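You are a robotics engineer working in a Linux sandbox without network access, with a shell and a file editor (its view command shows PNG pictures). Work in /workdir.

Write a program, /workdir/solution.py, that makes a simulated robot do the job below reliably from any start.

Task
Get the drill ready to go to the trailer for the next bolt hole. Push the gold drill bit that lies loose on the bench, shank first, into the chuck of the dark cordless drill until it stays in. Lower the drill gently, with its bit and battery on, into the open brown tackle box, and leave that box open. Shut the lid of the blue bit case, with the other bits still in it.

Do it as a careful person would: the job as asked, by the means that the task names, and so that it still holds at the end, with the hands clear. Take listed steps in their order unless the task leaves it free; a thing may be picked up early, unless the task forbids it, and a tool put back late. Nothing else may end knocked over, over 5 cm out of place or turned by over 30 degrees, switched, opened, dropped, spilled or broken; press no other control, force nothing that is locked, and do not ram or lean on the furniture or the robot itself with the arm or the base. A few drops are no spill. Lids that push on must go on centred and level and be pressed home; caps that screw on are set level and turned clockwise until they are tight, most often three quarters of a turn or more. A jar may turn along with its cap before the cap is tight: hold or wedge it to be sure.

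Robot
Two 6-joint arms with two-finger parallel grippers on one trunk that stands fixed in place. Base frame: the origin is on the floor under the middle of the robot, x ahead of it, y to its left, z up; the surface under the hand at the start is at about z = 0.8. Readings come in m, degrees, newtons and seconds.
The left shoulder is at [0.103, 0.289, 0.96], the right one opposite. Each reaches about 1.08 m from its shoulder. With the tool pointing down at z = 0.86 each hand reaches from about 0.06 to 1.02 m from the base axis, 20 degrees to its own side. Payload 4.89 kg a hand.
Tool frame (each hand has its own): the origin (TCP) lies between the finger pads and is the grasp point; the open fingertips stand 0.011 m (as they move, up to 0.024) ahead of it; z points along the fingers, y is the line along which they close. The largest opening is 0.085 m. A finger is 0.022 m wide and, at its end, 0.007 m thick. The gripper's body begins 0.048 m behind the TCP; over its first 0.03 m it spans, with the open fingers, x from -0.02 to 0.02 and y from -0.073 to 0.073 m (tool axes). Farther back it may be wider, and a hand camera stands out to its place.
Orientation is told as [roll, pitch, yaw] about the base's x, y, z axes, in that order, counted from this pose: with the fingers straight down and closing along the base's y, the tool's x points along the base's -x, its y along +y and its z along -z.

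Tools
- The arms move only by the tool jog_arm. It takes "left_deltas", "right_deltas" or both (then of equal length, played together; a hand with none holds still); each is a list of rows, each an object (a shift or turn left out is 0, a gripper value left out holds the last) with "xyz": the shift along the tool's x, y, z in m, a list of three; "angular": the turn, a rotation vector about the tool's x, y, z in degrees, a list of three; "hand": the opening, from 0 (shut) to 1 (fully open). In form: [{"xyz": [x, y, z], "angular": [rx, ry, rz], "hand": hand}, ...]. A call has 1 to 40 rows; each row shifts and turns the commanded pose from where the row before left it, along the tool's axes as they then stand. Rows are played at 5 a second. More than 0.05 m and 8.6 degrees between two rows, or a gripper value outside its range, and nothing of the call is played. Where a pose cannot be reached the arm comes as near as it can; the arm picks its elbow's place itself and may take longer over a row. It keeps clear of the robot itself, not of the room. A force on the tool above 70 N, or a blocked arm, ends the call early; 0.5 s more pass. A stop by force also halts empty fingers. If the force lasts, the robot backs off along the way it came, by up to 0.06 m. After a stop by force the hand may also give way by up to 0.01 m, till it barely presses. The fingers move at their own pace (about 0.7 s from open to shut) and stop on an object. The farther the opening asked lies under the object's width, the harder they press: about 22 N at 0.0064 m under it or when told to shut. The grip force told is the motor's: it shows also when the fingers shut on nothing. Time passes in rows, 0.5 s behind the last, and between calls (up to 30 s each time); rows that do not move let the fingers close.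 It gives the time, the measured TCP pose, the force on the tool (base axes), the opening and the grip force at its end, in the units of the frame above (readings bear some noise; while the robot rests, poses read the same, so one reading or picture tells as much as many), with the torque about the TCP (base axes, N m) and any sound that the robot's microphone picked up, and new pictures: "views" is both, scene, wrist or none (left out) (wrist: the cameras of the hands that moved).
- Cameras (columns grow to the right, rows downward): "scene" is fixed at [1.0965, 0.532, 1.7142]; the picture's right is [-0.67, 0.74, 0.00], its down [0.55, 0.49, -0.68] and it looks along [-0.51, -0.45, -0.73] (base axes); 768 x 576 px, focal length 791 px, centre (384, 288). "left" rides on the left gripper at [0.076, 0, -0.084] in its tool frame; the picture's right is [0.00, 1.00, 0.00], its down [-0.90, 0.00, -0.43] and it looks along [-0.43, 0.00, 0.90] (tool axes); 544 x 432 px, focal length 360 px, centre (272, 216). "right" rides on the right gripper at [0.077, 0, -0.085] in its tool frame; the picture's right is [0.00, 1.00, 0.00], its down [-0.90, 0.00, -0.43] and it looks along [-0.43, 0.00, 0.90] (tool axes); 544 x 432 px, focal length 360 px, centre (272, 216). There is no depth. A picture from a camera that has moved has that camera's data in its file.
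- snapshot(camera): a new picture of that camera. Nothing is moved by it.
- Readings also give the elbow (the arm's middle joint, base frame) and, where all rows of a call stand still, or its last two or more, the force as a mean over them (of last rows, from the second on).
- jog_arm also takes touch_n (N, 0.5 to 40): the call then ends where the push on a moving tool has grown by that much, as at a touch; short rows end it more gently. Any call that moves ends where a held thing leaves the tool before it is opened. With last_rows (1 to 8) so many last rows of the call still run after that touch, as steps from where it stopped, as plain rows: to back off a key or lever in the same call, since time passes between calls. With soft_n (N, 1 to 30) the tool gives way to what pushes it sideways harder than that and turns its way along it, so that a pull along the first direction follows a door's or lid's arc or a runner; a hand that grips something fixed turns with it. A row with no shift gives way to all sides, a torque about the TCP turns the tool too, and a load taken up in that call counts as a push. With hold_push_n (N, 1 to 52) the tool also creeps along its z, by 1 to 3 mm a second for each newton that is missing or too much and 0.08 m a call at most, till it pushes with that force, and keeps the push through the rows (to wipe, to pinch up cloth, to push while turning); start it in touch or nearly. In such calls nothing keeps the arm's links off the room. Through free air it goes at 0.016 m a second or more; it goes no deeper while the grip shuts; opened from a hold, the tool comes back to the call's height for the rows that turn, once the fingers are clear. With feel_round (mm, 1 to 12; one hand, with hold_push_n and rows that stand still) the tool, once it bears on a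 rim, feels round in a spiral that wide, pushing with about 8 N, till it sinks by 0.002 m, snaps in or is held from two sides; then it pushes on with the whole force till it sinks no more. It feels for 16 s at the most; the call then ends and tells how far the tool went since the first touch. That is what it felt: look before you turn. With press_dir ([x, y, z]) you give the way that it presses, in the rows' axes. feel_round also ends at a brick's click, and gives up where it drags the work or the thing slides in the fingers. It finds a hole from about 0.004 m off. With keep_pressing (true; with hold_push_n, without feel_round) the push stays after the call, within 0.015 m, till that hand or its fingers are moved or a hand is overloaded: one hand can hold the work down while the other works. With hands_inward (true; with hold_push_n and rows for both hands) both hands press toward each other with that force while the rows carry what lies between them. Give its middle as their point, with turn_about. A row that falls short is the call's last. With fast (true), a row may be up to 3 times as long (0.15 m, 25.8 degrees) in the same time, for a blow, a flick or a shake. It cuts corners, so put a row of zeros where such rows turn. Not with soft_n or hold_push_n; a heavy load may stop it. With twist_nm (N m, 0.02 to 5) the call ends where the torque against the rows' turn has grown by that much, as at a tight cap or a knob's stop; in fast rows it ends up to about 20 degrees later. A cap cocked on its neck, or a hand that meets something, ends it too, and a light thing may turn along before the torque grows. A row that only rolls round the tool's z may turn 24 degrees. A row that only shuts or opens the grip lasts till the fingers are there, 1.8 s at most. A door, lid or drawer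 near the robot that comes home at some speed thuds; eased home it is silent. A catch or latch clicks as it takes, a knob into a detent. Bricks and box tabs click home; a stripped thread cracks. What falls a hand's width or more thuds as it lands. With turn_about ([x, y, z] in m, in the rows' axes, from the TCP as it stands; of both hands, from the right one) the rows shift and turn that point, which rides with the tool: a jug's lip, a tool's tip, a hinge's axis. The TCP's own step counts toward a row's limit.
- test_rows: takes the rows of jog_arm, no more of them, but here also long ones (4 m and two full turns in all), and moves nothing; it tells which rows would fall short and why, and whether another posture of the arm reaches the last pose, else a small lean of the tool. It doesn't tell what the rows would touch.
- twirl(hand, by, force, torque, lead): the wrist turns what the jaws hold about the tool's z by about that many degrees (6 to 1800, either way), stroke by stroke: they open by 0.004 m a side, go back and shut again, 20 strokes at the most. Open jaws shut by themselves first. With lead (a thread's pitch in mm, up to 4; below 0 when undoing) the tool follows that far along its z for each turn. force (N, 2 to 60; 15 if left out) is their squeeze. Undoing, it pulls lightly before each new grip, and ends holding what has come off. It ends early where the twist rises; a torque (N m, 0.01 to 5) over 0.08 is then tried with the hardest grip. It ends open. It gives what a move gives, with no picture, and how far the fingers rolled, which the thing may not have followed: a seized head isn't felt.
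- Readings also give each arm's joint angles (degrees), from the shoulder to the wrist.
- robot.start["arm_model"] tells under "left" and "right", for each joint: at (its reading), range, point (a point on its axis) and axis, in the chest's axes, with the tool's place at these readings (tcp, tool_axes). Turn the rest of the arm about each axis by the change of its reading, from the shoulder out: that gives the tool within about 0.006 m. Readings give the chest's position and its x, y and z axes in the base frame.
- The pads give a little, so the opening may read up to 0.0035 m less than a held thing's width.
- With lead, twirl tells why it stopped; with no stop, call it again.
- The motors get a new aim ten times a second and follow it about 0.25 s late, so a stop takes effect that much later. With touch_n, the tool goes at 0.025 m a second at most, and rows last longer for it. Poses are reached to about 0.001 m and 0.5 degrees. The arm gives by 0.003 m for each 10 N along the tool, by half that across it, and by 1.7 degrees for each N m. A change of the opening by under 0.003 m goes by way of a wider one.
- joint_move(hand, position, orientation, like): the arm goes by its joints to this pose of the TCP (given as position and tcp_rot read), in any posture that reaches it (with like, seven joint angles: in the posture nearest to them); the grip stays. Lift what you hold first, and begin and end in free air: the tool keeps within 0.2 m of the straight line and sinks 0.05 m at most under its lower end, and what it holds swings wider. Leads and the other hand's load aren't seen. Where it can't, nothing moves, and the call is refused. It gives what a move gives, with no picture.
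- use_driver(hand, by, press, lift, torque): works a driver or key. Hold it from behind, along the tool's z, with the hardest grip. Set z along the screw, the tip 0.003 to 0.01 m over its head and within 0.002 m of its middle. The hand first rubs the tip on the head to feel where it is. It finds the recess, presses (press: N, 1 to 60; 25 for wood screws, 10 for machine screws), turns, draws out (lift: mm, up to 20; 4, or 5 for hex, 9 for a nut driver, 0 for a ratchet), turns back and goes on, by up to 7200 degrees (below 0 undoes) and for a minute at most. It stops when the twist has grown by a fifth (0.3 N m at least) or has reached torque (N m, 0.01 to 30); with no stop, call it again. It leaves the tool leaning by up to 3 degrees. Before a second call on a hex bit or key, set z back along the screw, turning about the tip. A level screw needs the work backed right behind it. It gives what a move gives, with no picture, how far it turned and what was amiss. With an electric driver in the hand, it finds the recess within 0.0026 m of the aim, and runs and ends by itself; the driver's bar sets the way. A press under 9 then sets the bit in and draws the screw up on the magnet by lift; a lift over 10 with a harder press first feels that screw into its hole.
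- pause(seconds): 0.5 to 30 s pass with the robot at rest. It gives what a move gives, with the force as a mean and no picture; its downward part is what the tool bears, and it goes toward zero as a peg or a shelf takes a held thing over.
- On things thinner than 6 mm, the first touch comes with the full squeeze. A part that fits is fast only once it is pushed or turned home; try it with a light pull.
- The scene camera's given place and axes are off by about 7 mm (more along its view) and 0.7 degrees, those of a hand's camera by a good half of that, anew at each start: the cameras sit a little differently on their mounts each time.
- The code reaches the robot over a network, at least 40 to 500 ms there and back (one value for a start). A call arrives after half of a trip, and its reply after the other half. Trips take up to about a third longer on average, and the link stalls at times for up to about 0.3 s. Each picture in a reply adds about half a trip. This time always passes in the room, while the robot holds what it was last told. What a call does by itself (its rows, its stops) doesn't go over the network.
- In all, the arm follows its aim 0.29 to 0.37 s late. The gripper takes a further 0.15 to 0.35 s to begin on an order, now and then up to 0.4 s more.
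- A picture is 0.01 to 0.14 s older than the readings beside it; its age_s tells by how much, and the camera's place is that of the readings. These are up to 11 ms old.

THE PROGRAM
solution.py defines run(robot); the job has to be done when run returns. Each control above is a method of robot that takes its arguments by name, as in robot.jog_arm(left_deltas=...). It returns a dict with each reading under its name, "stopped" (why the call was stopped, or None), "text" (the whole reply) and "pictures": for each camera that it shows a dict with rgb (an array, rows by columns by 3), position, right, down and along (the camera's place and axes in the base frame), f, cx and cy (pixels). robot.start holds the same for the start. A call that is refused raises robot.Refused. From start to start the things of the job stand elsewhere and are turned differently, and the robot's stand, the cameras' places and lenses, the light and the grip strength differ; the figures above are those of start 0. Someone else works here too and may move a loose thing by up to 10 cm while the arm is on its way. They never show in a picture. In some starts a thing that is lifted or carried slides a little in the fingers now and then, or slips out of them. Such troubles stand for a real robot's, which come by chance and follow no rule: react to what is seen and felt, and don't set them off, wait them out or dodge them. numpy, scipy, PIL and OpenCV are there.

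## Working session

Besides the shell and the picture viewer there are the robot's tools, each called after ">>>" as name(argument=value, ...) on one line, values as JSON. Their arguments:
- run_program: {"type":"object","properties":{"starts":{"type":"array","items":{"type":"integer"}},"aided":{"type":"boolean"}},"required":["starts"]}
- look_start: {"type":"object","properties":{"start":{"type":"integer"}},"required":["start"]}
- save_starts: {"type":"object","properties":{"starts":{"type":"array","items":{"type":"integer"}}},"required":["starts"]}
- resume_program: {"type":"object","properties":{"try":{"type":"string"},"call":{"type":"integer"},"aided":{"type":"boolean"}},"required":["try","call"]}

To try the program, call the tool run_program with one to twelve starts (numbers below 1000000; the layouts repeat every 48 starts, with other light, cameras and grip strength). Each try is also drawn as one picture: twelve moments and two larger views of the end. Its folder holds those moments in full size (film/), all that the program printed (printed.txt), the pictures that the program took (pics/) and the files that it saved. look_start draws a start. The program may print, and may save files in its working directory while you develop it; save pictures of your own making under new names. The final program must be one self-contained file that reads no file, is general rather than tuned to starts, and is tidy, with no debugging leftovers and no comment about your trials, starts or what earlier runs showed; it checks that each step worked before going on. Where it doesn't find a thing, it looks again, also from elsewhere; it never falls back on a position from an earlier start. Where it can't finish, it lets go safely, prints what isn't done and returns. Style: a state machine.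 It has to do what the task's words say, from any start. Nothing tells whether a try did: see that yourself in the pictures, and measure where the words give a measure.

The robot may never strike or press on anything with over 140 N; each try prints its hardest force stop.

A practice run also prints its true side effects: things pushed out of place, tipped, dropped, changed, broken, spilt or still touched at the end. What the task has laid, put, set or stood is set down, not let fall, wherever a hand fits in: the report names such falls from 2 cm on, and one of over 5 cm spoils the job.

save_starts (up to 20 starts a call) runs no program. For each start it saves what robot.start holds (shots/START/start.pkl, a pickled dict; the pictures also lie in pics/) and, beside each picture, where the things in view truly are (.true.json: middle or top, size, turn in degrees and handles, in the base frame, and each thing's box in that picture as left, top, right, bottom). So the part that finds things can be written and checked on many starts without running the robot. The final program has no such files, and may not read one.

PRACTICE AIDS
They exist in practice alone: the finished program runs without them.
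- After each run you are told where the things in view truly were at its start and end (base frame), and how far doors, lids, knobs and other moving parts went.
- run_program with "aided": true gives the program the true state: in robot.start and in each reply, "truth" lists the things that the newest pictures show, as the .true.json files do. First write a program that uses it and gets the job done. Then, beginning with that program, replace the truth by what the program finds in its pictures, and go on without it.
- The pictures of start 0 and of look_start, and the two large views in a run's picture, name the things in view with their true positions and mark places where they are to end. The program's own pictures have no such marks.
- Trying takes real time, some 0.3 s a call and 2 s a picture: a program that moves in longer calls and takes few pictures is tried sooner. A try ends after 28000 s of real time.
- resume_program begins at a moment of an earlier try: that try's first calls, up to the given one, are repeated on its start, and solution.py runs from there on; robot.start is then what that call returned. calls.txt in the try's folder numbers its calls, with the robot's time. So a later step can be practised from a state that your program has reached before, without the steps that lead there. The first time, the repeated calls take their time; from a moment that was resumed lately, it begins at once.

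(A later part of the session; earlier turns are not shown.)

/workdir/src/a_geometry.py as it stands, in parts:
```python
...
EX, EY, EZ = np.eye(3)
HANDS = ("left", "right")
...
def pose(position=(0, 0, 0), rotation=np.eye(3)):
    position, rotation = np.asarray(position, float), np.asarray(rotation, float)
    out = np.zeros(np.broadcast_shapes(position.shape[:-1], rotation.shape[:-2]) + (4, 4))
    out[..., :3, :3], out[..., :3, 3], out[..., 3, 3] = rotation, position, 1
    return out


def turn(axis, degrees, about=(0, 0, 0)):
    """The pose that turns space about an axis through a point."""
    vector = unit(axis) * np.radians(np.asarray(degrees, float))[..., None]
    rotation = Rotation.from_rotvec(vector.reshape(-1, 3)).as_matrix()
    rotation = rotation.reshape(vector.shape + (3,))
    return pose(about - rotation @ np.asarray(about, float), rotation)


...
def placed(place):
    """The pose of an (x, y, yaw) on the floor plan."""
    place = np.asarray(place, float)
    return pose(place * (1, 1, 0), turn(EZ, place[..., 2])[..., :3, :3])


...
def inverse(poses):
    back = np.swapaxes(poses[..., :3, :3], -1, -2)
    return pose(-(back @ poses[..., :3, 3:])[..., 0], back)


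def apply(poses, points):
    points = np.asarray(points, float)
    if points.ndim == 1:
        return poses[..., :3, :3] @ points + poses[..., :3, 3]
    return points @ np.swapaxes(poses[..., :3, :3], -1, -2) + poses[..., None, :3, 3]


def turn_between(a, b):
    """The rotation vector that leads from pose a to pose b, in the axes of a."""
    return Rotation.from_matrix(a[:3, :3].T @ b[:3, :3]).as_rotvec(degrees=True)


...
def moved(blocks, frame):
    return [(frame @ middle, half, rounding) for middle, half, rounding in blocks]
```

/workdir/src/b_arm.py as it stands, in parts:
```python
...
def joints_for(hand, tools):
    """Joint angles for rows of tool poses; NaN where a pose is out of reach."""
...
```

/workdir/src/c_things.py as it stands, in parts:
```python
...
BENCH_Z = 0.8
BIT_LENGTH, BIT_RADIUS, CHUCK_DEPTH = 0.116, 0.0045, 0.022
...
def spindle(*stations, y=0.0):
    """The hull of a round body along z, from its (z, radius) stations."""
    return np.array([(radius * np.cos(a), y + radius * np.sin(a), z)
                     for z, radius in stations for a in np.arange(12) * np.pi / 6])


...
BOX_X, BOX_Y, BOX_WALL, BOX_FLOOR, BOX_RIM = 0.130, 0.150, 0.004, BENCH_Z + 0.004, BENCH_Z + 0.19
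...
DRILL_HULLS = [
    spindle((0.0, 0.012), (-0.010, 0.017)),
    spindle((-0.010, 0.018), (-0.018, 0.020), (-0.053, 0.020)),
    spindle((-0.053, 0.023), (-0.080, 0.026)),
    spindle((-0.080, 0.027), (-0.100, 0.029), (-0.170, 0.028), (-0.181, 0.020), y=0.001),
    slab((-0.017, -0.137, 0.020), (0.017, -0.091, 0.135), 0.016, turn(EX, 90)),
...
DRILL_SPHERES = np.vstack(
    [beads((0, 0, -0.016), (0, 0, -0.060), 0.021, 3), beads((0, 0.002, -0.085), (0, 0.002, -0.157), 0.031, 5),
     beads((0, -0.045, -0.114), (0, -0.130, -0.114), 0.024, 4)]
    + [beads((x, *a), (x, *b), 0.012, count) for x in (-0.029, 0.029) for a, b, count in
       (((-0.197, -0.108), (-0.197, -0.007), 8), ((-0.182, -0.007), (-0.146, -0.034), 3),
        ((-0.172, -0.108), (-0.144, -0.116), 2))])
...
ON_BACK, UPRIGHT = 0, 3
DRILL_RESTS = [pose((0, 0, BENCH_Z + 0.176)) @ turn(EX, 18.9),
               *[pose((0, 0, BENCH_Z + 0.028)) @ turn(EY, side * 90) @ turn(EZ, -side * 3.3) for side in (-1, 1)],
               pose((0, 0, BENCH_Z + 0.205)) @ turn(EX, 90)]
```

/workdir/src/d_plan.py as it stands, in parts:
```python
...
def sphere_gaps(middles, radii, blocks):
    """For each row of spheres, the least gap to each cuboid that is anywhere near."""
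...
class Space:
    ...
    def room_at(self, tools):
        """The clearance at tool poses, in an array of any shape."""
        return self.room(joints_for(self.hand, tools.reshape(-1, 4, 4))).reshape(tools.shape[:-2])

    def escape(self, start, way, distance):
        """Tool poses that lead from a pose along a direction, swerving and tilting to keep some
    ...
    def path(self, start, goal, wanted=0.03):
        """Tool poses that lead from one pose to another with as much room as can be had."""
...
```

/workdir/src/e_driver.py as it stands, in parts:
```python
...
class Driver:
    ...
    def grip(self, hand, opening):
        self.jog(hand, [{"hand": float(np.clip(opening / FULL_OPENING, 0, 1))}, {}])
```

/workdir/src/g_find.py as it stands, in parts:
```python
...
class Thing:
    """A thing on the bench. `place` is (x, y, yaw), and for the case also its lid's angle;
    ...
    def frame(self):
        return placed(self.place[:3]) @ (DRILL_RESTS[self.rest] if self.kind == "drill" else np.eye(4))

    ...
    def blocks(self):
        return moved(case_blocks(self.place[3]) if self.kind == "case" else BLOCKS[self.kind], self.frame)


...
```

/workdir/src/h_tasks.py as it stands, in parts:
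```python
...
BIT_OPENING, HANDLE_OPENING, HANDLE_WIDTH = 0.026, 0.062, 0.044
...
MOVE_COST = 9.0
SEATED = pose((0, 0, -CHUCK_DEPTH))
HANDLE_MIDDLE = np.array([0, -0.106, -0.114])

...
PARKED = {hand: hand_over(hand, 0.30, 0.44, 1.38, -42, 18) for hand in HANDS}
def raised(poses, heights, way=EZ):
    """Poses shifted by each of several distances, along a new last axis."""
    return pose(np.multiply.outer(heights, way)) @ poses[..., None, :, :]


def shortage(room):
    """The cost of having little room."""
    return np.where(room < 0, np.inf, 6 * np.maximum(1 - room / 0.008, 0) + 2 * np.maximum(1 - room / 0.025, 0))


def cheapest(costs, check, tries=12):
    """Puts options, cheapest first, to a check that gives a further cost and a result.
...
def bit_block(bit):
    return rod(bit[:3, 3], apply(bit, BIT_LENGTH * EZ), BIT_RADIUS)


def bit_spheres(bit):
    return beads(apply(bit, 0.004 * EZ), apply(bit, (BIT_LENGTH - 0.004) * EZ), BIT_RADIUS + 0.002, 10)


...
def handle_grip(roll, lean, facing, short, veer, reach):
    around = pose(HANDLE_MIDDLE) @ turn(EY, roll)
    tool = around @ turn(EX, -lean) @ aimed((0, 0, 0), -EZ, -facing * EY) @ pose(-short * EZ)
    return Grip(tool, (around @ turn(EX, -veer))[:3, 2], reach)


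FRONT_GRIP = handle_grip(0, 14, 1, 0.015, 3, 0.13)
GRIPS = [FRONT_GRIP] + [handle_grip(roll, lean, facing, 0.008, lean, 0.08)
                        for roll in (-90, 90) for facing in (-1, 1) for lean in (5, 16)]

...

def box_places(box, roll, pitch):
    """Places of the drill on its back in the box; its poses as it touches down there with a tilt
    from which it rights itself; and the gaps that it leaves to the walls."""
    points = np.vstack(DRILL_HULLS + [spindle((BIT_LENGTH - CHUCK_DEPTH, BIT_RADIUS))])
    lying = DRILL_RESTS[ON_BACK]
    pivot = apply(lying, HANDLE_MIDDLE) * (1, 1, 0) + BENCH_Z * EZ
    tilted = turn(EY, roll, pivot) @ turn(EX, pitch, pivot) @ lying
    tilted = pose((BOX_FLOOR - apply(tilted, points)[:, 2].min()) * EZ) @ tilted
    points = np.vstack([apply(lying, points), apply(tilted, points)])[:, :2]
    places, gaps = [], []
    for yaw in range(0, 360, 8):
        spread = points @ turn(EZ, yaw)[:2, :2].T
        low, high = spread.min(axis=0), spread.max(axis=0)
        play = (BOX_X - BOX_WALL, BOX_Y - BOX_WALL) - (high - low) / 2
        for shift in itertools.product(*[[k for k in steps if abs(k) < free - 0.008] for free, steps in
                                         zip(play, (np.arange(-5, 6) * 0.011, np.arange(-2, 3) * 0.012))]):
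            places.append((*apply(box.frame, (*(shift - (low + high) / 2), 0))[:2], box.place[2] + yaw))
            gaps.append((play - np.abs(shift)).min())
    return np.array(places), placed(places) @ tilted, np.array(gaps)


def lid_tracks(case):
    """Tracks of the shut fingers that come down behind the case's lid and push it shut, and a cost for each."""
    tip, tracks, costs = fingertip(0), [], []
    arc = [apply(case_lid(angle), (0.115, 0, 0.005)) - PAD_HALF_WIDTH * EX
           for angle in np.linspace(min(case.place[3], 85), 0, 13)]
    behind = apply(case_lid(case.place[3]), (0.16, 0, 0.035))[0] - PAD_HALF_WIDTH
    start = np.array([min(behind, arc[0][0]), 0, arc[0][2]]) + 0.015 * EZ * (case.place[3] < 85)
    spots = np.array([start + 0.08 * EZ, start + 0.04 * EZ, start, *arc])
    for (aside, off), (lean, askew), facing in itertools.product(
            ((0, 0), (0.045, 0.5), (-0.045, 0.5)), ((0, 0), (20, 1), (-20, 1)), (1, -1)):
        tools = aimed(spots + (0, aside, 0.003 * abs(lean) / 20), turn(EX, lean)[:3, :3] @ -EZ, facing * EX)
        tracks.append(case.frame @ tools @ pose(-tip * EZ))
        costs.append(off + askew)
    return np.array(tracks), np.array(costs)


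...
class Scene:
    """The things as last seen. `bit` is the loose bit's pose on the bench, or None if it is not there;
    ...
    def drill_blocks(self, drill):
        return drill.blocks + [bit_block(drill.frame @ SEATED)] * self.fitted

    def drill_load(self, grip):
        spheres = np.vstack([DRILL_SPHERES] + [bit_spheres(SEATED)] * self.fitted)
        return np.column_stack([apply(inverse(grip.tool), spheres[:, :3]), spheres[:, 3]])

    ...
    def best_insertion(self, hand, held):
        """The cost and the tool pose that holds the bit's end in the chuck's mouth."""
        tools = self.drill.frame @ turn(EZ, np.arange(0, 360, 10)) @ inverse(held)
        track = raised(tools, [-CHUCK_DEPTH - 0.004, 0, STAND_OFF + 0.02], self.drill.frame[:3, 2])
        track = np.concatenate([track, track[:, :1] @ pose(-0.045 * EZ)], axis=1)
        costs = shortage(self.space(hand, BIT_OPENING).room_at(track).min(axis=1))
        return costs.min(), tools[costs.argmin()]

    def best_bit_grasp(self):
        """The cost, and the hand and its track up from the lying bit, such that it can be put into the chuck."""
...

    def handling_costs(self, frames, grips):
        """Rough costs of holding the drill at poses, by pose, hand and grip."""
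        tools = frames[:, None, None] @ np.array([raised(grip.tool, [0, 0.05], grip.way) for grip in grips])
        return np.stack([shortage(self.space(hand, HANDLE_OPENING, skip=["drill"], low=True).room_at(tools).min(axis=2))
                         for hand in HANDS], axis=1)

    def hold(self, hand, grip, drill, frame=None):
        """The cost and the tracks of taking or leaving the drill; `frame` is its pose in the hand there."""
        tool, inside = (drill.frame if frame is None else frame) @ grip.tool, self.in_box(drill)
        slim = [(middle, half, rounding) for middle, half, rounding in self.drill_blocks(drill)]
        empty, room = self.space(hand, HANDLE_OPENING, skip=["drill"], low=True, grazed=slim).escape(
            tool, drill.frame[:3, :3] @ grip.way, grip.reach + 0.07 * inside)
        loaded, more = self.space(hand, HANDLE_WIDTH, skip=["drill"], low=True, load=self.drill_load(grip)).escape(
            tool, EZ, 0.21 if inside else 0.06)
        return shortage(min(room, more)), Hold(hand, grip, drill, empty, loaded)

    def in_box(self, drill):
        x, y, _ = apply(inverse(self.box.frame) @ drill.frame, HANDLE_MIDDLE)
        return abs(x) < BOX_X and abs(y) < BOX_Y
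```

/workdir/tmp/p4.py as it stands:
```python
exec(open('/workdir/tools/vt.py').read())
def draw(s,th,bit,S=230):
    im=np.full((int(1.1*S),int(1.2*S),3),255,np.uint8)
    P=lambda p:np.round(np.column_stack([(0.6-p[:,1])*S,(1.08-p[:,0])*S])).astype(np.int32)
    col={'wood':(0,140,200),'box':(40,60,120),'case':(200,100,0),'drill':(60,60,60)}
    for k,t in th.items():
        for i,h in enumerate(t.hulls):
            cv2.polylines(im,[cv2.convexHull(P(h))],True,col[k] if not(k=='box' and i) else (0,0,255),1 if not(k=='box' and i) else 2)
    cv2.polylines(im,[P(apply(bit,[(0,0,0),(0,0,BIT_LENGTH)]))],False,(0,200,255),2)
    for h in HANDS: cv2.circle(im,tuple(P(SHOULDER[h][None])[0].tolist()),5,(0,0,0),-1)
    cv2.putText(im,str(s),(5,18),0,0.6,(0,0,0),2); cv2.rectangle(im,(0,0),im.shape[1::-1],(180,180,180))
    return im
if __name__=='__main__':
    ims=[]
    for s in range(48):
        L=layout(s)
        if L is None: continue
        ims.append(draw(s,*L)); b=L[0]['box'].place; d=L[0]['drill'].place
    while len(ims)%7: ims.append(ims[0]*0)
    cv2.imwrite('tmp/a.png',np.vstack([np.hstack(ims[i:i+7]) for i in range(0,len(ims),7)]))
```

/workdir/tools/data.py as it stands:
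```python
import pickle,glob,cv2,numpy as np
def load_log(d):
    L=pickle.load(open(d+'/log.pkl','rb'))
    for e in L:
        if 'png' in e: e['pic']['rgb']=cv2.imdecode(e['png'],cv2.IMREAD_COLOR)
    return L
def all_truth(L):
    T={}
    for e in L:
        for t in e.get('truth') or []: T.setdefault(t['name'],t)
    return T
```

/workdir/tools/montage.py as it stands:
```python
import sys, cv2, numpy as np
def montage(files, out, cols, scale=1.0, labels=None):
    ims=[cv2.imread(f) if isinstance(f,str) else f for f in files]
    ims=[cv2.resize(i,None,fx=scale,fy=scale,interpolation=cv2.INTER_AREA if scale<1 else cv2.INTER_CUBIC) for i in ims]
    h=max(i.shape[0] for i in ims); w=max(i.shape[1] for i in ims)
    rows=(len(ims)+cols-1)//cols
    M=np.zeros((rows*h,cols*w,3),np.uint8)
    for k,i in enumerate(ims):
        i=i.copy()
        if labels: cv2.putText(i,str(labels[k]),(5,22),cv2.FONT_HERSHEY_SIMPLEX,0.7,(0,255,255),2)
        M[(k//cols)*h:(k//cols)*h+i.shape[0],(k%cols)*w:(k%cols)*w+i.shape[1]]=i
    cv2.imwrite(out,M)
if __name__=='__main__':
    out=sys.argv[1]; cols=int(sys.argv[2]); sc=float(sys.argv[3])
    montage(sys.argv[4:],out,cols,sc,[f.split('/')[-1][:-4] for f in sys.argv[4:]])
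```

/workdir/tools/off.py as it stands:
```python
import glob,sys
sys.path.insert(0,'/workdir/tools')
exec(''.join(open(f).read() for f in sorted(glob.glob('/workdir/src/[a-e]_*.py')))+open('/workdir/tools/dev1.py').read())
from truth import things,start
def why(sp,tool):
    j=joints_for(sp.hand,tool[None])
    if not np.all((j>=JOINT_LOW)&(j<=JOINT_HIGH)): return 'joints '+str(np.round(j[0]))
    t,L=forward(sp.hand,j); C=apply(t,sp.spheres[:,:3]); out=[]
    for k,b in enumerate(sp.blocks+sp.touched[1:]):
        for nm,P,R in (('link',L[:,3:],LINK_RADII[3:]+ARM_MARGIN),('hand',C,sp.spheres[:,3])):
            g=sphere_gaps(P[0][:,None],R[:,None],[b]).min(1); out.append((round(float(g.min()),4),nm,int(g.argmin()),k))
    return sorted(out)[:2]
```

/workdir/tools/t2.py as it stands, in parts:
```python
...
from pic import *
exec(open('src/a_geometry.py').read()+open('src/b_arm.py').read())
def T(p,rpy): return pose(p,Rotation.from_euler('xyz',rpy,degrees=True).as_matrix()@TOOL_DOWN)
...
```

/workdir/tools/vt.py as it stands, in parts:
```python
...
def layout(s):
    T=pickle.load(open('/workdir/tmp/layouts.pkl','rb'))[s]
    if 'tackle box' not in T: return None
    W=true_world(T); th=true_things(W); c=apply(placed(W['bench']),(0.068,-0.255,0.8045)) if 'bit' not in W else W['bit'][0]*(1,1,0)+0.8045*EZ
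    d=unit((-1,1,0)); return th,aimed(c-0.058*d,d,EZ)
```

```bash
cd /workdir && python - <<'E'
s=open('src/a_geometry.py').read()
s=s.replace('''    return [(frame @ middle, half, rounding) for middle, half, rounding in blocks]
''','''    return [(frame @ middle, half, rounding) for middle, half, rounding in blocks]


def grown(blocks, by):
    return [(middle, half + by, rounding + by) for middle, half, rounding in blocks]
''')
open('src/a_geometry.py','w').write(s)
s=open('src/h_tasks.py').read()
s=s.replace("HANDLE_MIDDLE = np.array([0, -0.106, -0.114])","HANDLE_MIDDLE = np.array([0, -0.109, -0.114])")
s=s.replace("FRONT_GRIP = handle_grip(0, 14, 1, 0.015, 3, 0.13)","FRONT_GRIP = handle_grip(0, 14.5, 1, 0.016, 3, 0.13)")
s=s.replace("for lean in (5, 16)]","for lean in (8, 18)]")
a=s.index("def box_places"); b=s.index("def lid_tracks")
s=s[:a]+'''def box_places(box, roll, pitch):
    """Places of the drill on its back in the box, by yaw and shift; its poses as it touches down there
    with a tilt from which it rights itself; and the gaps that it leaves to the walls."""
    points = np.vstack(DRILL_HULLS + [spindle((BIT_LENGTH - CHUCK_DEPTH, BIT_RADIUS))])
    lying = DRILL_RESTS[ON_BACK]
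    pivot = apply(lying, HANDLE_MIDDLE) * (1, 1, 0) + BENCH_Z * EZ
    tilted = turn(EY, roll, pivot) @ turn(EX, pitch, pivot) @ lying
    tilted = pose((BOX_FLOOR - apply(tilted, points)[:, 2].min()) * EZ) @ tilted
    yaws = np.arange(0, 360, 8)
    spread = apply(turn(EZ, yaws), np.vstack([apply(lying, points), apply(tilted, points)]))[..., :2]
    low, high = spread.min(axis=1)[:, None], spread.max(axis=1)[:, None]
    shifts = np.array(list(itertools.product(np.arange(-5, 6) * 0.011, np.arange(-2, 3) * 0.012)))
    gaps = ((BOX_X - BOX_WALL, BOX_Y - BOX_WALL) - (high - low) / 2 - np.abs(shifts)).min(axis=2)
    spots = (shifts - (low + high) / 2) @ box.frame[:2, :2].T + box.frame[:2, 3]
    places = np.dstack([spots, np.broadcast_to(box.place[2] + yaws[:, None], gaps.shape)])
    return places, placed(places) @ tilted, gaps


'''+s[b:]
s=s.replace('''        slim = [(middle, half, rounding) for middle, half, rounding in self.drill_blocks(drill)]
        empty, room = self.space(hand, HANDLE_OPENING, skip=["drill"], low=True, grazed=slim).escape(''','''        slim = grown(self.drill_blocks(drill), -0.009 if frame is None else -0.014)
        empty, room = self.space(hand, HANDLE_OPENING, skip=["drill"], extra=slim, low=True).escape(''')
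s+='''
    def best_stowing(self, hand):
        """The cost and the hold of leaving the drill in the box."""
        space = self.space(hand, HANDLE_OPENING, skip=["drill"], low=True)
        costs, options = [], []
        for roll, pitch in itertools.product((0, 7, -7, 14, -14), (0, 4, -4)):
            places, frames, gaps = box_places(self.box, roll, pitch)
            cost = np.where(gaps > 0.008, 0.35 * abs(roll) + 0.4 * abs(pitch) + np.maximum(0.024 - gaps, 0) * 300, np.inf)
            tried = cost < min(costs, default=np.inf) + 6
            cost[tried] += shortage(space.room_at(frames[tried] @ FRONT_GRIP.tool))
            cost[~tried] = np.inf
            for yaw, shift in enumerate(cost.argmin(axis=1)):
                costs.append(cost[yaw, shift])
                options.append((Thing("drill", tuple(places[yaw, shift])), frames[yaw, shift]))
        fitted = replace(self, fitted=True)
        return cheapest(np.array(costs), lambda k: fitted.hold(hand, FRONT_GRIP, *options[k]))

    def bench_places(self, rest):
        """Free places for the drill on the near part of the bench, and a cost for each."""
        grid = list(itertools.product(np.arange(0.05, 0.42, 0.045), np.arange(-0.52, -0.05, 0.045), range(0, 360, 20)))
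        frames = self.wood.frame @ placed(grid) @ pose(-apply(DRILL_RESTS[rest], HANDLE_MIDDLE) * (1, 1, 0))
        own = np.vstack([DRILL_SPHERES] + [bit_spheres(SEATED)] * self.fitted)
        spheres = apply(frames @ DRILL_RESTS[rest], own[:, :3])
        along = apply(inverse(self.wood.frame), spheres[:, spheres[0, :, 2] < BENCH_Z + 0.05])[..., 0]
        others = self.wood.blocks[1:] + self.case.blocks + self.box.blocks
        others += [] if self.bit is None else grown([bit_block(self.bit)], 0.01)
        room = sphere_gaps(spheres, own[:, 3], others).min(axis=1) - 0.01
        free = (room > 0) & (along.min(axis=1) > 0.025) & (along.max(axis=1) < 0.45) & ~self.in_box(frames @ DRILL_RESTS[rest])
        yaws = np.degrees(np.arctan2(frames[:, 1, 0], frames[:, 0, 0]))
        drills = [Thing("drill", tuple(place), rest) for place in np.column_stack([frames[:, :2, 3], yaws])[free]]
        return drills, 3 * np.maximum(1 - room[free] / 0.05, 0)

    def best_takes(self):
        """For each hand and grip with which the drill can be taken where it lies, the cost and the hold."""
        costs = self.handling_costs(self.drill.frame[None], GRIPS)[0]
        takes = [self.hold(HANDS[h], GRIPS[g], self.drill) for h, g in zip(*np.nonzero(np.isfinite(costs)))]
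        return [(cost, hold) for cost, hold in takes if np.isfinite(cost)]

    def best_restaging(self, takes, stowing):
        """The cost of moving the drill on the bench and doing the rest from there, and the two holds of that move.
        A drill that is held from the side is stood upright, from where it can be laid on its back."""
        best = (np.inf, None)
        for rest in {ON_BACK if hold.grip is FRONT_GRIP else UPRIGHT for _, hold in takes}:
            own = [(cost, hold) for cost, hold in takes if (hold.grip is FRONT_GRIP) == (rest == ON_BACK)]
            drills, crowded = self.bench_places(rest)
            if not drills or rest == self.drill.rest == UPRIGHT and len(own) < len(takes):
                continue
            frames = np.array([drill.frame for drill in drills])
            later = [stowing[hand][0] if rest == ON_BACK else MOVE_COST for hand in HANDS]
            onward = self.handling_costs(frames, [FRONT_GRIP])[..., 0] + later
            usable = np.isfinite(onward).any(axis=1)
            costs = np.full((len(drills), len(own)), np.inf)
            for k, (cost, take) in enumerate(own):
                rough = self.handling_costs(frames[usable], [take.grip], [take.hand])[:, 0, 0]
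                costs[usable, k] = MOVE_COST + cost + rough + (crowded + onward.min(axis=1))[usable]

            def check(place, k):
                take, drill, again = own[k][1], drills[place], HANDS[onward[place].argmin()]
                cost, leave = self.hold(take.hand, take.grip, drill)
                cost += self.hold(again, FRONT_GRIP, drill)[0] if np.isfinite(cost) else 0
                if np.isfinite(cost) and rest == ON_BACK and self.bit is not None:
                    cost += replace(self, drill=drill).best_bit_grasp()[0]
                return cost, (take, leave)

            best = min(best, cheapest(costs, check), key=lambda pair: pair[0])
        return best
'''
s=s.replace('''    def handling_costs(self, frames, grips):''','''    def handling_costs(self, frames, grips, hands=HANDS):''').replace('''                         for hand in HANDS], axis=1)''','''                         for hand in hands], axis=1)''')
s=s.replace('''    def in_box(self, drill):
        x, y, _ = apply(inverse(self.box.frame) @ drill.frame, HANDLE_MIDDLE)
        return abs(x) < BOX_X and abs(y) < BOX_Y''','''    def in_box(self, frames):
        """Whether the drill is in the box at poses."""
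        return np.all(np.abs(apply(inverse(self.box.frame) @ frames, HANDLE_MIDDLE)[..., :2]) < (BOX_X, BOX_Y), axis=-1)''').replace("self.in_box(drill)","self.in_box(drill.frame)")
open('src/h_tasks.py','w').write(s)
E
cat > tmp/p9.py <<'E'
exec(open('/workdir/tools/vt.py').read())
import time
def tilt(h):
    F=h.loaded[0]@inverse(h.grip.tool); return np.round(turn_between(h.drill.frame,F))
for s in ([int(a) for a in sys.argv[1:]] or range(48)):
    L=layout(s)
    if L is None: continue
    th,bit=L; S=Scene(bit=bit,**th); t=time.time()
    st={h:S.best_stowing(h) for h in HANDS}; t1=time.time()
    takes=S.best_takes(); cb=S.best_bit_grasp()[0] if S.drill.rest==0 else np.inf; t2=time.time()
    print(s,S.drill.rest,'stow',[(h[0],round(float(c),1),tilt(o).tolist()) for h,(c,o) in st.items() if o],'takes',[(o.hand[0],round(float(c),1)) for c,o in takes],'bit %.1f'%cb,'%.1fs %.1fs'%(t1-t,t2-t1),flush=True)
E
python tmp/p9.py
```

```text
1 0 stow [('l', 2.0, [0.0, 0.0, -0.0]), ('r', 3.4, [-0.0, 0.0, 0.0])] takes [('l', 1.3), ('r', 1.3)] bit 12.8 1.3s 0.7s
2 0 stow [('r', 2.0, [-0.0, -0.0, -0.0])] takes [('l', 1.3)] bit 0.6 0.7s 0.3s
3 0 stow [('r', 3.7, [-0.0, 0.0, -0.0])] takes [] bit 2.9 0.9s 0.3s
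4 0 stow [] takes [('l', 1.3), ('r', 1.3)] bit 2.3 0.4s 0.8s
5 0 stow [('r', 8.0, [-0.0, 0.0, 0.0])] takes [('l', 1.3), ('r', 1.3)] bit inf 0.8s 0.5s
6 0 stow [('r', 2.4, [-0.0, -0.0, 0.0])] takes [('l', 4.9)] bit inf 0.8s 0.3s
7 0 stow [('r', 2.0, [-0.0, 0.0, 0.0])] takes [('l', 1.3), ('r', 1.3)] bit 7.9 0.8s 0.6s
8 0 stow [('r', 2.0, [-0.0, 0.0, -0.0])] takes [] bit 5.4 0.7s 0.7s
9 0 stow [('r', 6.8, [-0.0, 7.0, -2.0])] takes [('l', 1.3), ('r', 1.3)] bit inf 1.3s 0.5s
10 0 stow [('r', 2.0, [-0.0, -0.0, -0.0])] takes [('l', 1.3), ('r', 1.3)] bit 1.0 0.8s 0.6s
11 0 stow [('r', 2.0, [-0.0, -0.0, 0.0])] takes [] bit 8.0 0.8s 0.9s
12 0 stow [('r', 2.6, [-0.0, 0.0, 0.0])] takes [('l', 1.3), ('r', 1.3)] bit inf 0.7s 0.5s
13 0 stow [('r', 6.2, [-0.0, 7.0, -2.0])] takes [] bit 1.7 1.3s 0.2s
15 0 stow [('r', 9.2, [-0.0, 7.0, -2.0])] takes [('l', 1.3), ('r', 1.3)] bit 5.4 0.9s 1.1s
16 0 stow [('r', 2.0, [-0.0, -0.0, 0.0])] takes [('l', 1.3), ('r', 1.3)] bit inf 0.7s 0.4s
18 0 stow [('r', 2.0, [0.0, 0.0, -0.0])] takes [('l', 1.3), ('r', 1.3)] bit inf 0.7s 0.5s
19 0 stow [('r', 4.9, [-0.0, 0.0, 0.0])] takes [] bit 0.6 0.8s 0.5s
20 0 stow [('l', 11.5, [0.0, -13.0, 5.0]), ('r', 2.0, [0.0, 0.0, 0.0])] takes [('r', 1.3)] bit 3.2 1.8s 0.4s
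21 0 stow [('r', 2.8, [-0.0, 0.0, 0.0])] takes [('l', 1.3), ('r', 1.3)] bit 0.4 0.7s 0.6s
22 0 stow [('r', 2.0, [-0.0, 0.0, -0.0])] takes [('l', 1.3), ('r', 1.3)] bit 0.8 0.7s 0.6s
23 0 stow [('r', 9.6, [-0.0, -13.0, 5.0])] takes [('l', 1.3), ('r', 1.3)] bit 1.3 0.7s 0.6s
24 0 stow [('l', 7.1, [-0.0, 7.0, -2.0]), ('r', 2.0, [-0.0, -0.0, 0.0])] takes [('l', 6.9), ('r', 6.9)] bit 1.3 2.2s 0.6s
25 1 stow [] takes [] bit inf 0.4s 0.9s
26 0 stow [('r', 2.3, [0.0, 0.0, -0.0])] takes [('l', 1.3)] bit inf 0.9s 0.3s
27 0 stow [('r', 3.6, [0.0, 0.0, 0.0])] takes [('l', 1.3)] bit 5.7 0.9s 0.6s
28 1 stow [('r', 2.0, [-0.0, -0.0, 0.0])] takes [('l', 0.6), ('l', 0.6), ('l', 0.6), ('l', 0.6), ('r', 1.0), ('r', 1.0)] bit inf 0.8s 1.0s
29 0 stow [('r', 2.6, [-0.0, 0.0, -0.0])] takes [('l', 1.3), ('r', 1.3)] bit 2.5 0.7s 0.6s
30 1 stow [('r', 4.8, [-0.0, -0.0, 0.0])] takes [('l', 0.6), ('l', 0.6), ('l', 4.1), ('l', 3.7), ('r', 0.6), ('r', 0.6), ('r', 0.6), ('r', 0.6)] bit inf 0.7s 1.2s
32 0 stow [('l', 2.1, [0.0, 0.0, -0.0])] takes [('l', 1.3)] bit 11.7 1.0s 0.4s
33 1 stow [] takes [] bit inf 0.4s 0.5s
34 0 stow [('r', 8.5, [0.0, -0.0, -0.0])] takes [('l', 1.3), ('r', 1.3)] bit 0.4 1.7s 0.5s
35 0 stow [] takes [('l', 1.3), ('r', 6.7)] bit 2.5 0.4s 0.8s
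36 0 stow [('r', 2.8, [-0.0, 0.0, 0.0])] takes [('l', 1.3), ('r', 1.3)] bit inf 0.8s 0.5s
37 0 stow [('r', 8.6, [-0.0, -13.0, 5.0])] takes [('l', 1.3), ('r', 1.3)] bit 0.9 1.6s 0.7s
38 0 stow [('r', 2.0, [0.0, 0.0, 0.0])] takes [('l', 1.3), ('r', 1.3)] bit 1.6 0.8s 0.5s
39 0 stow [('r', 2.0, [-0.0, 0.0, 0.0])] takes [('l', 1.3), ('r', 1.3)] bit 14.3 0.8s 0.6s
40 0 stow [('r', 2.0, [-0.0, 0.0, -0.0])] takes [('l', 2.8), ('r', 1.3)] bit 0.8 0.8s 0.6s
41 0 stow [('r', 2.0, [-0.0, -0.0, -0.0])] takes [('l', 1.3), ('r', 1.3)] bit 4.0 0.7s 1.2s
42 0 stow [('l', 7.9, [4.0, 7.0, -2.0])] takes [('l', 1.3), ('r', 1.3)] bit 7.2 0.9s 1.0s
43 0 stow [('r', 2.4, [-0.0, -0.0, 0.0])] takes [('l', 1.3), ('r', 1.3)] bit 3.6 1.0s 1.6s
44 0 stow [('r', 3.3, [-0.0, -0.0, 0.0])] takes [('l', 1.3), ('r', 1.3)] bit inf 0.8s 0.5s
45 0 stow [('l', 3.0, [-0.0, -0.0, -0.0])] takes [('l', 1.3), ('r', 1.3)] bit 1.3 1.0s 0.6s
46 0 stow [('l', 5.6, [-0.0, 0.0, -0.0]), ('r', 2.0, [-0.0, -0.0, -0.0])] takes [('l', 1.7), ('r', 1.7)] bit 4.1 1.2s 0.6s
47 0 stow [('r', 5.5, [-0.0, 7.0, -2.0])] takes [('l', 1.3), ('r', 1.3)] bit 0.8 1.7s 0.6s
```

```bash
cd /workdir && cat > tmp/p10.py <<'E'
exec(open('/workdir/tools/vt.py').read())
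for s in (3,8,11,13,19,25,33,2,6,26,27):
    th,bit=layout(s); S=Scene(bit=bit,**th)
    for h in HANDS:
        for g in ([FRONT_GRIP] if S.drill.rest==0 else GRIPS[5:]):
            tool=S.drill.frame@g.tool; sp=S.space(h,HANDLE_OPENING,skip=['drill'],low=True); r=sp.room_at(tool)
            if r<0: print(s,h,'at grasp',why(sp,tool)); continue
            c,H=S.hold(h,g,S.drill)
            if np.isfinite(c): print(s,h,'ok'); continue
            se=S.space(h,HANDLE_OPENING,skip=['drill'],low=True,extra=grown(S.drill_blocks(S.drill),-0.009)); sl=S.space(h,HANDLE_WIDTH,skip=['drill'],low=True,load=S.drill_load(g))
            print(s,h,len(H.empty),why(se,H.empty[-1])[:2],len(H.loaded),why(sl,H.loaded[-1])[:2])
E
python tmp/p10.py | sed 's/np.float64//g'
```

```text
3 left ok
3 right at grasp joints [21. nan nan nan 87. 43.]
8 left 14 [(0.0573, 'hand', 32, 16), (0.0677, 'hand', 23, 19)] 1 [(-0.0027, 'hand', 46, 0), (0.0497, 'hand', 15, 17)]
8 right 14 [(0.0573, 'hand', 32, 16), (0.0677, 'hand', 23, 19)] 1 [(-0.0027, 'hand', 46, 0), (0.0497, 'hand', 15, 17)]
11 left 14 [(0.0573, 'hand', 23, 16), (0.0677, 'hand', 23, 19)] 1 [(-0.009, 'hand', 52, 16), (0.0695, 'link', 0, 0)]
11 right at grasp joints [ 27.  nan  nan  nan  94. -63.]
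13 left 14 [(0.0175, 'link', 37, 7), (0.0243, 'hand', 0, 7)] 1 [(-0.0023, 'hand', 46, 16), (0.005, 'link', 33, 7)]
13 right at grasp [(-0.0303, 'link', 21, 7), (-0.0278, 'link', 23, 6)]
19 left 14 [(0.0573, 'hand', 23, 16), (0.0677, 'hand', 23, 19)] 1 [(-0.0038, 'hand', 65, 16), (0.0349, 'hand', 65, 17)]
19 right 14 [(0.0562, 'hand', 23, 16), (0.066, 'hand', 23, 19)] 1 [(-0.0038, 'hand', 65, 16), (0.0349, 'hand', 65, 17)]
25 left 9 [(0.0547, 'hand', 21, 15), (0.0592, 'hand', 23, 20)] 1 [(-0.0008, 'hand', 62, 16), (0.0064, 'hand', 39, 2)]
25 left 9 [(0.0554, 'hand', 32, 20), (0.061, 'hand', 21, 15)] 1 [(-0.0008, 'hand', 62, 16), (0.0064, 'hand', 39, 2)]
25 left 9 [(0.0547, 'hand', 32, 15), (0.0592, 'hand', 21, 20)] 1 [(-0.0008, 'hand', 62, 16), (0.0064, 'hand', 39, 2)]
25 left 9 [(0.0554, 'hand', 21, 20), (0.061, 'hand', 32, 15)] 1 [(-0.0008, 'hand', 62, 16), (0.0064, 'hand', 39, 2)]
25 right 9 [(0.0547, 'hand', 21, 15), (0.0592, 'hand', 23, 20)] 1 [(-0.0008, 'hand', 62, 16), (0.0064, 'hand', 39, 2)]
25 right 9 [(0.0554, 'hand', 32, 20), (0.061, 'hand', 21, 15)] 1 [(-0.0008, 'hand', 62, 16), (0.0064, 'hand', 39, 2)]
25 right 9 [(0.0535, 'hand', 32, 15), (0.0585, 'hand', 21, 20)] 1 [(-0.0008, 'hand', 62, 16), (0.0064, 'hand', 39, 2)]
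25 right 9 [(0.0542, 'hand', 21, 20), (0.0597, 'hand', 32, 15)] 1 [(-0.0008, 'hand', 62, 16), (0.0064, 'hand', 39, 2)]
33 left 9 [(0.0547, 'hand', 21, 15), (0.0592, 'hand', 32, 20)] 1 [(-0.0042, 'hand', 39, 3), (-0.0037, 'hand', 39, 4)]
33 left 9 [(0.0539, 'link', 33, 6), (0.0554, 'hand', 32, 20)] 1 [(-0.0042, 'hand', 39, 3), (-0.0037, 'hand', 39, 4)]
33 left 9 [(0.0547, 'hand', 32, 15), (0.0592, 'hand', 21, 20)] 1 [(-0.0042, 'hand', 39, 3), (-0.0037, 'hand', 39, 4)]
33 left 9 [(0.0539, 'link', 33, 6), (0.0554, 'hand', 21, 20)] 1 [(-0.0042, 'hand', 39, 3), (-0.0037, 'hand', 39, 4)]
33 right at grasp [(-0.0543, 'link', 23, 6), (-0.023, 'link', 19, 7)]
33 right at grasp [(-0.0184, 'link', 23, 6), (-0.0093, 'link', 23, 3)]
33 right at grasp joints [ 29.  45.  75. 132.  91. 177.]
33 right at grasp joints [ 29.  43.  84. 149.  91. 177.]
2 left ok
2 right at grasp joints [ 26.  48.  64. 108.  90. 174.]
6 left ok
6 right at grasp [(-0.0329, 'link', 23, 6), (0.025, 'link', 24, 7)]
26 left ok
26 right at grasp [(-0.03, 'link', 21, 7), (-0.0092, 'link', 23, 6)]
27 left ok
27 right at grasp joints [  40.   52.   56.  104.   90. -174.]
```

```bash
cd /workdir && python - <<'E'
s=open('src/h_tasks.py').read()
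s=s.replace('''        loaded, more = self.space(hand, HANDLE_WIDTH, skip=["drill"], low=True, load=self.drill_load(grip)).escape(
            tool, EZ, 0.21 if inside else 0.06)''','''        load = self.drill_load(grip) - (0, 0, 0, 0.014 * (drill is self.drill))
        loaded, more = self.space(hand, HANDLE_WIDTH, skip=["drill"], low=True, load=load).escape(
            tool, EZ, 0.21 if inside else 0.06)''')
s=s.replace('''        tools = frames[:, None, None] @ np.array([raised(grip.tool, [0, 0.05], grip.way) for grip in grips])
        return np.stack([shortage(self.space(hand, HANDLE_OPENING, skip=["drill"], low=True).room_at(tools).min(axis=2))''','''        tools = frames[:, None] @ np.array([grip.tool for grip in grips])
        return np.stack([shortage(self.space(hand, HANDLE_OPENING, skip=["drill"], low=True).room_at(tools))''')
s=s.replace("itertools.product((0, 7, -7, 14, -14), (0, 4, -4))","itertools.product((0, 7, -7, 13, -13, 18, -18), (0, 4, -4, 8, -8))")
s=s.replace("0.35 * abs(roll) + 0.4 * abs(pitch) +","(roll / 6) ** 2 + (pitch / 3) ** 2 +")
open('src/h_tasks.py','w').write(s)
E
python tmp/p9.py 3 4 8 11 13 19 23 25 33 35 37 15 42
```

```text
3 0 stow [('r', 3.7, [-0.0, 0.0, -0.0])] takes [('l', 1.3)] bit 2.9 1.3s 0.6s
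4 0 stow [('l', 22.4, [8.0, 17.0, -7.0])] takes [('l', 1.3), ('r', 1.3)] bit 2.3 1.7s 0.7s
8 0 stow [('r', 2.0, [-0.0, 0.0, 0.0])] takes [('l', 1.3), ('r', 1.3)] bit 5.4 1.2s 0.8s
11 0 stow [('r', 2.0, [-0.0, -0.0, 0.0])] takes [('l', 3.9)] bit 8.0 1.3s 1.0s
13 0 stow [('r', 5.1, [-0.0, 7.0, -2.0])] takes [('l', 3.8)] bit 1.7 1.1s 0.4s
19 0 stow [('r', 3.8, [0.0, 7.0, -2.0])] takes [('l', 1.3), ('r', 1.3)] bit 0.6 1.1s 0.6s
23 0 stow [('r', 10.8, [0.0, -12.0, 4.0])] takes [('l', 1.3), ('r', 1.3)] bit 1.3 1.1s 0.6s
25 1 stow [('r', 22.6, [8.0, 17.0, -7.0])] takes [('l', 0.9), ('l', 0.9), ('l', 0.9), ('l', 0.9), ('r', 0.9), ('r', 2.4), ('r', 1.3), ('r', 2.4)] bit inf 1.3s 1.1s
33 1 stow [('r', 25.8, [-8.0, -17.0, 5.0])] takes [('l', 1.2), ('l', 1.2), ('l', 1.2), ('l', 1.2)] bit inf 1.7s 0.7s
35 0 stow [('l', 21.9, [8.0, -17.0, 7.0])] takes [('l', 1.3), ('r', 6.7)] bit 2.5 1.6s 0.7s
37 0 stow [('r', 7.7, [-0.0, -7.0, 2.0])] takes [('l', 1.3), ('r', 1.3)] bit 0.9 2.0s 0.6s
15 0 stow [('r', 8.1, [-0.0, 7.0, -2.0])] takes [('l', 1.3), ('r', 1.3)] bit 5.4 1.3s 1.1s
42 0 stow [('l', 7.0, [4.0, 7.0, -2.0])] takes [('l', 1.3), ('r', 1.3)] bit 7.2 1.3s 1.0s
```

```bash
cd /workdir && cat >> src/h_tasks.py <<'E'

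    def best_move(self):
        """The two holds of the drill's next move, or None if the bit should be fitted first or nothing can be done."""
        stowing = {hand: self.best_stowing(hand) for hand in HANDS}
        takes = self.best_takes()
        best = (np.inf, None)
        if self.drill.rest == ON_BACK:
            for cost, take in takes:
                best = min(best, (cost + stowing[take.hand][0], (take, stowing[take.hand][1])), key=lambda pair: pair[0])
            if not self.fitted:
                best = (best[0] + self.best_bit_grasp()[0], None)
        if best[0] > MOVE_COST + min(cost for cost, _ in stowing.values()) + 4:
            best = min(best, self.best_restaging(takes, stowing), key=lambda pair: pair[0])
        return best[1]
E
cat > tmp/p11.py <<'E'
exec(open('/workdir/tools/vt.py').read())
exec(open('/workdir/tmp/p4.py').read().split('\n',1)[1].split("if __name__")[0])
import time
ims=[]
for s in ([int(a) for a in sys.argv[1:]] or range(48)):
    L=layout(s)
    if L is None: continue
    th,bit=L; S=Scene(bit=bit,**th); t=time.time(); out=[]; im=draw(s,th,bit)
    for k in range(7):
        m=S.best_move()
        if m:
            take,leave=m; inside=S.in_box(leave.drill.frame)
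            p=S.space(take.hand,HANDLE_WIDTH,skip=['drill'],load=S.drill_load(take.grip)).path(take.loaded[-1],leave.loaded[-1])
            p0=S.space(take.hand,HANDLE_OPENING).path(PARKED[take.hand],take.empty[-1])
            S=replace(S,drill=leave.drill); p1=S.space(take.hand,HANDLE_OPENING).path(leave.empty[-1],PARKED[take.hand])
            out.append('%s:%s%s'%(take.hand[0],'BOX' if inside else 'rest%d'%leave.drill.rest,[None if q is None else len(q) for q in (p0,p,p1)]))
            P=lambda p:np.round(np.column_stack([(0.6-p[:,1])*230,(1.08-p[:,0])*230])).astype(np.int32)
            for h in leave.drill.hulls: cv2.polylines(im,[cv2.convexHull(P(h))],True,(0,170,0) if leave.drill.rest==0 else (200,0,200),1)
            if inside: break
        elif not S.fitted and S.drill.rest==0:
            c,r=S.best_bit_grasp()
            if r is None: out.append('NO BIT'); break
            h,tr=r; held=inverse(tr[0])@S.bit; c2,tool=S.best_insertion(h,held)
            p=S.space(h,0.009,load=bit_spheres(held)).path(tr[-1],pose(0.045*S.drill.frame[:3,2])@tool)
            out.append('%s:bit %.1f %s'%(h[0],c,None if p is None else len(p))); S=replace(S,bit=None,fitted=True)
        else: out.append('STUCK'); break
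    tr,c=lid_tracks(S.case); lid=[(c+shortage(S.space(h,0,skip=['case'],touched=S.case.blocks[:1]).room_at(tr).min(1))).min() for h in HANDS]
    print(s,*out,'lid',np.round(lid,1),'%.0fs'%(time.time()-t),flush=True); ims.append(im)
while len(ims)%7: ims.append(ims[0]*0)
cv2.imwrite('tmp/a.png',np.vstack([np.hstack(ims[i:i+7]) for i in range(0,len(ims),7)]))
E
python tmp/p11.py
```

```text
1 l:bit 12.8 55 l:BOX[98, 76, 87] lid [0.  6.1] 15s
2 l:rest0[83, 33, 77] r:bit 0.4 65 r:BOX[121, 43, 83] lid [0.  1.5] 18s
3 l:rest0[90, 87, 75] r:bit 0.8 35 STUCK lid [ 0. inf] 16s
4 r:bit 2.3 44 r:rest0[123, 52, 117] l:BOX[84, 78, 96] lid [ 0. inf] 15s
5 l:rest0[96, 23, 81] r:bit 0.9 68 r:BOX[125, 75, 69] lid [ 0. inf] 20s
6 l:rest0[97, 48, 71] r:bit 1.5 65 r:BOX[121, 74, 65] lid [ 0. inf] 17s
7 r:bit 7.9 63 r:BOX[91, 66, 72] lid [ 0. inf] 5s
8 l:bit 5.4 64 r:BOX[106, 45, 92] lid [0. 2.] 5s
9 l:rest0[93, 34, 76] r:bit 0.9 50 r:BOX[129, 101, 79] lid [ 0. inf] 18s
10 r:bit 1.0 64 r:BOX[90, 47, 77] lid [0.  2.1] 5s
11 l:rest0[77, 57, 76] r:bit 0.9 38 r:BOX[140, 72, 74] lid [ 0. inf] 18s
12 l:rest0[89, 28, 86] r:bit 1.1 36 r:BOX[117, 100, 82] lid [ 0. inf] 17s
13 l:rest0[85, 56, 88] r:bit 0.7 69 r:BOX[113, 121, 89] lid [ 0. inf] 17s
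15 l:bit 5.4 56 r:BOX[119, 72, 61] lid [ 0. inf] 7s
16 l:rest0[96, 17, 81] r:bit 0.4 60 r:BOX[113, 41, 91] lid [0.  1.5] 15s
18 r:rest0[116, 34, 114] r:bit 1.2 42 r:BOX[125, 78, 60] lid [ 0. inf] 18s
19 r:bit 0.6 51 STUCK lid [0.5 inf] 4s
20 r:bit 3.2 35 r:BOX[104, 58, 85] lid [ 0. inf] 6s
21 r:bit 0.4 49 r:BOX[80, 39, 83] lid [0.  1.5] 4s
22 r:bit 0.8 38 STUCK lid [0.  1.8] 4s
23 r:bit 1.3 39 r:BOX[86, 53, 92] lid [ 0. inf] 5s
24 r:bit 1.3 46 STUCK lid [ 0. inf] 5s
25 l:rest3[90, 36, 132] r:rest0[134, 56, 119] r:bit 0.4 43 STUCK lid [0.  6.4] 25s
26 l:rest0[82, 15, 87] l:bit 3.4 79 r:BOX[140, 82, 73] lid [ 0. inf] 17s
27 l:rest0[70, 10, 75] r:bit 0.4 42 STUCK lid [ 0. inf] 16s
28 l:rest3[80, 57, 102] r:rest0[182, 105, 132] r:bit 0.4 43 STUCK lid [ 0. inf] 26s
29 l:bit 2.5 75 r:BOX[108, 101, 90] lid [ 0. inf] 5s
30 r:rest3[106, 50, 136] l:rest0[104, 39, 86] r:bit 0.4 45 r:BOX[106, 52, 91] lid [ 0. inf] 22s
32 l:bit 11.7 55 l:BOX[73, 98, 106] lid [ 0. inf] 17s
33 l:rest3[93, 55, 104] l:rest0[138, 76, 87] l:bit 5.7 69 r:BOX[117, 80, 75] lid [ 0. inf] 33s
34 r:bit 0.4 46 l:rest0[82, 37, 108] r:BOX[87, 64, 72] lid [0.  1.5] 15s
35 r:bit 2.5 52 l:BOX[84, 83, 96] lid [0.  1.6] 6s
36 l:rest0[95, 16, 77] r:bit 0.4 65 r:BOX[121, 47, 65] lid [0.  1.5] 14s
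37 r:bit 0.9 49 STUCK lid [ 0. inf] 6s
38 r:bit 1.6 53 r:BOX[76, 58, 89] lid [0. 1.] 5s
39 l:rest0[91, 28, 87] r:bit 0.4 50 l:rest0[86, 30, 98] r:BOX[106, 67, 63] lid [0.  1.5] 22s
40 r:bit 0.8 62 r:BOX[85, 71, 80] lid [0.  4.5] 5s
41 l:bit 4.0 73 r:BOX[102, 35, 90] lid [ 0. inf] 4s
42 l:bit 7.2 45 l:BOX[108, 85, 96] lid [0.  4.6] 6s
43 l:bit 3.6 72 r:BOX[119, 104, 89] lid [0.5 inf] 6s
44 l:rest0[106, 12, 95] r:bit 0.8 68 r:BOX[107, 104, 69] lid [ 0. inf] 13s
45 r:bit 1.3 56 l:BOX[82, 84, 94] lid [ 0. inf] 5s
46 r:bit 4.1 50 r:BOX[97, 46, 79] lid [ 0. inf] 7s
47 r:bit 0.8 53 r:BOX[126, 147, 82] lid [ 0. inf] 5s
```

```bash
cd /workdir && cat > tmp/p10.py <<'E'
exec(open('/workdir/tools/vt.py').read())
for s in (19,22,24,37,34,21):
    th,bit=layout(s); S=Scene(bit=None,fitted=True,**th)
    for h in HANDS:
        g=FRONT_GRIP
        tool=S.drill.frame@g.tool
        c,H=S.hold(h,g,S.drill)
        se=S.space(h,HANDLE_OPENING,skip=['drill'],low=True,extra=grown(S.drill_blocks(S.drill),-0.009))
        print(s,h,c,len(H.empty),len(H.loaded),np.round(se.room_at(H.empty)*1000),why(se,H.empty[-1])[:2],len(se.blocks), np.round(joints_for(h,H.empty[:1])))
E
python tmp/p10.py | sed 's/np.float64//g'
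```

```text
19 left inf 1 7 [-4.] [(-0.0041, 'link', 31, 21), (0.0089, 'hand', 10, 19)] 34 [[ -14.   30.   96.  123.   92. -146.]]
19 right inf 1 7 [-12.] [(-0.0116, 'link', 31, 21), (0.0089, 'hand', 10, 19)] 34 [[ 34.  50.  60. 106.  89. 166.]]
22 left inf 1 7 [-4.] [(-0.0045, 'link', 31, 21), (0.0089, 'hand', 10, 19)] 34 [[ -23.   22.  110.  128.   92. -147.]]
22 right inf 1 7 [-8.] [(-0.0077, 'link', 31, 21), (0.0089, 'hand', 10, 19)] 34 [[ 37.  34.  89. 119.  88. 154.]]
24 left inf 1 7 [-7.] [(-0.0068, 'link', 31, 21), (0.0089, 'hand', 10, 19)] 34 [[  -8.   23.  108.  127.   92. -152.]]
24 right inf 1 7 [-10.] [(-0.0099, 'link', 31, 21), (0.0089, 'hand', 10, 19)] 34 [[ 40.  54.  53. 103.  88. 160.]]
37 left inf 1 7 [-9.] [(-0.0092, 'link', 31, 21), (0.0089, 'hand', 10, 19)] 34 [[ -26.   45.   69.  110.   92. -158.]]
37 right inf 1 7 [-8.] [(-0.0081, 'link', 31, 21), (0.0089, 'hand', 10, 19)] 34 [[ 21.  41.  77. 114.  88. 155.]]
34 left 1.3570456647872926 14 7 [ 8. 14. 16. 17. 19. 20. 21. 25. 25. 24. 24. 25. 27. 29.] [(0.0292, 'hand', 16, 21), (0.0554, 'hand', 32, 16)] 34 [[-20.  46.  69. 114.  94. -95.]]
34 right inf 1 7 [-1.] [(-0.0013, 'link', 31, 21), (0.0089, 'hand', 10, 19)] 34 [[  24.   50.   60.  107.   93. -140.]]
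21 left inf 1 7 [-10.] [(-0.0103, 'link', 31, 21), (0.0089, 'hand', 10, 19)] 34 [[-25.  53.  55. 103.  89. 161.]]
21 right 1.3570489430427553 14 7 [ 8. 14. 16. 18. 20. 21. 19. 19. 21. 23. 23. 24. 26. 28.] [(0.0284, 'hand', 11, 21), (0.0539, 'hand', 10, 2)] 34 [[ 19.  46.  68. 112.  86. 117.]]
```

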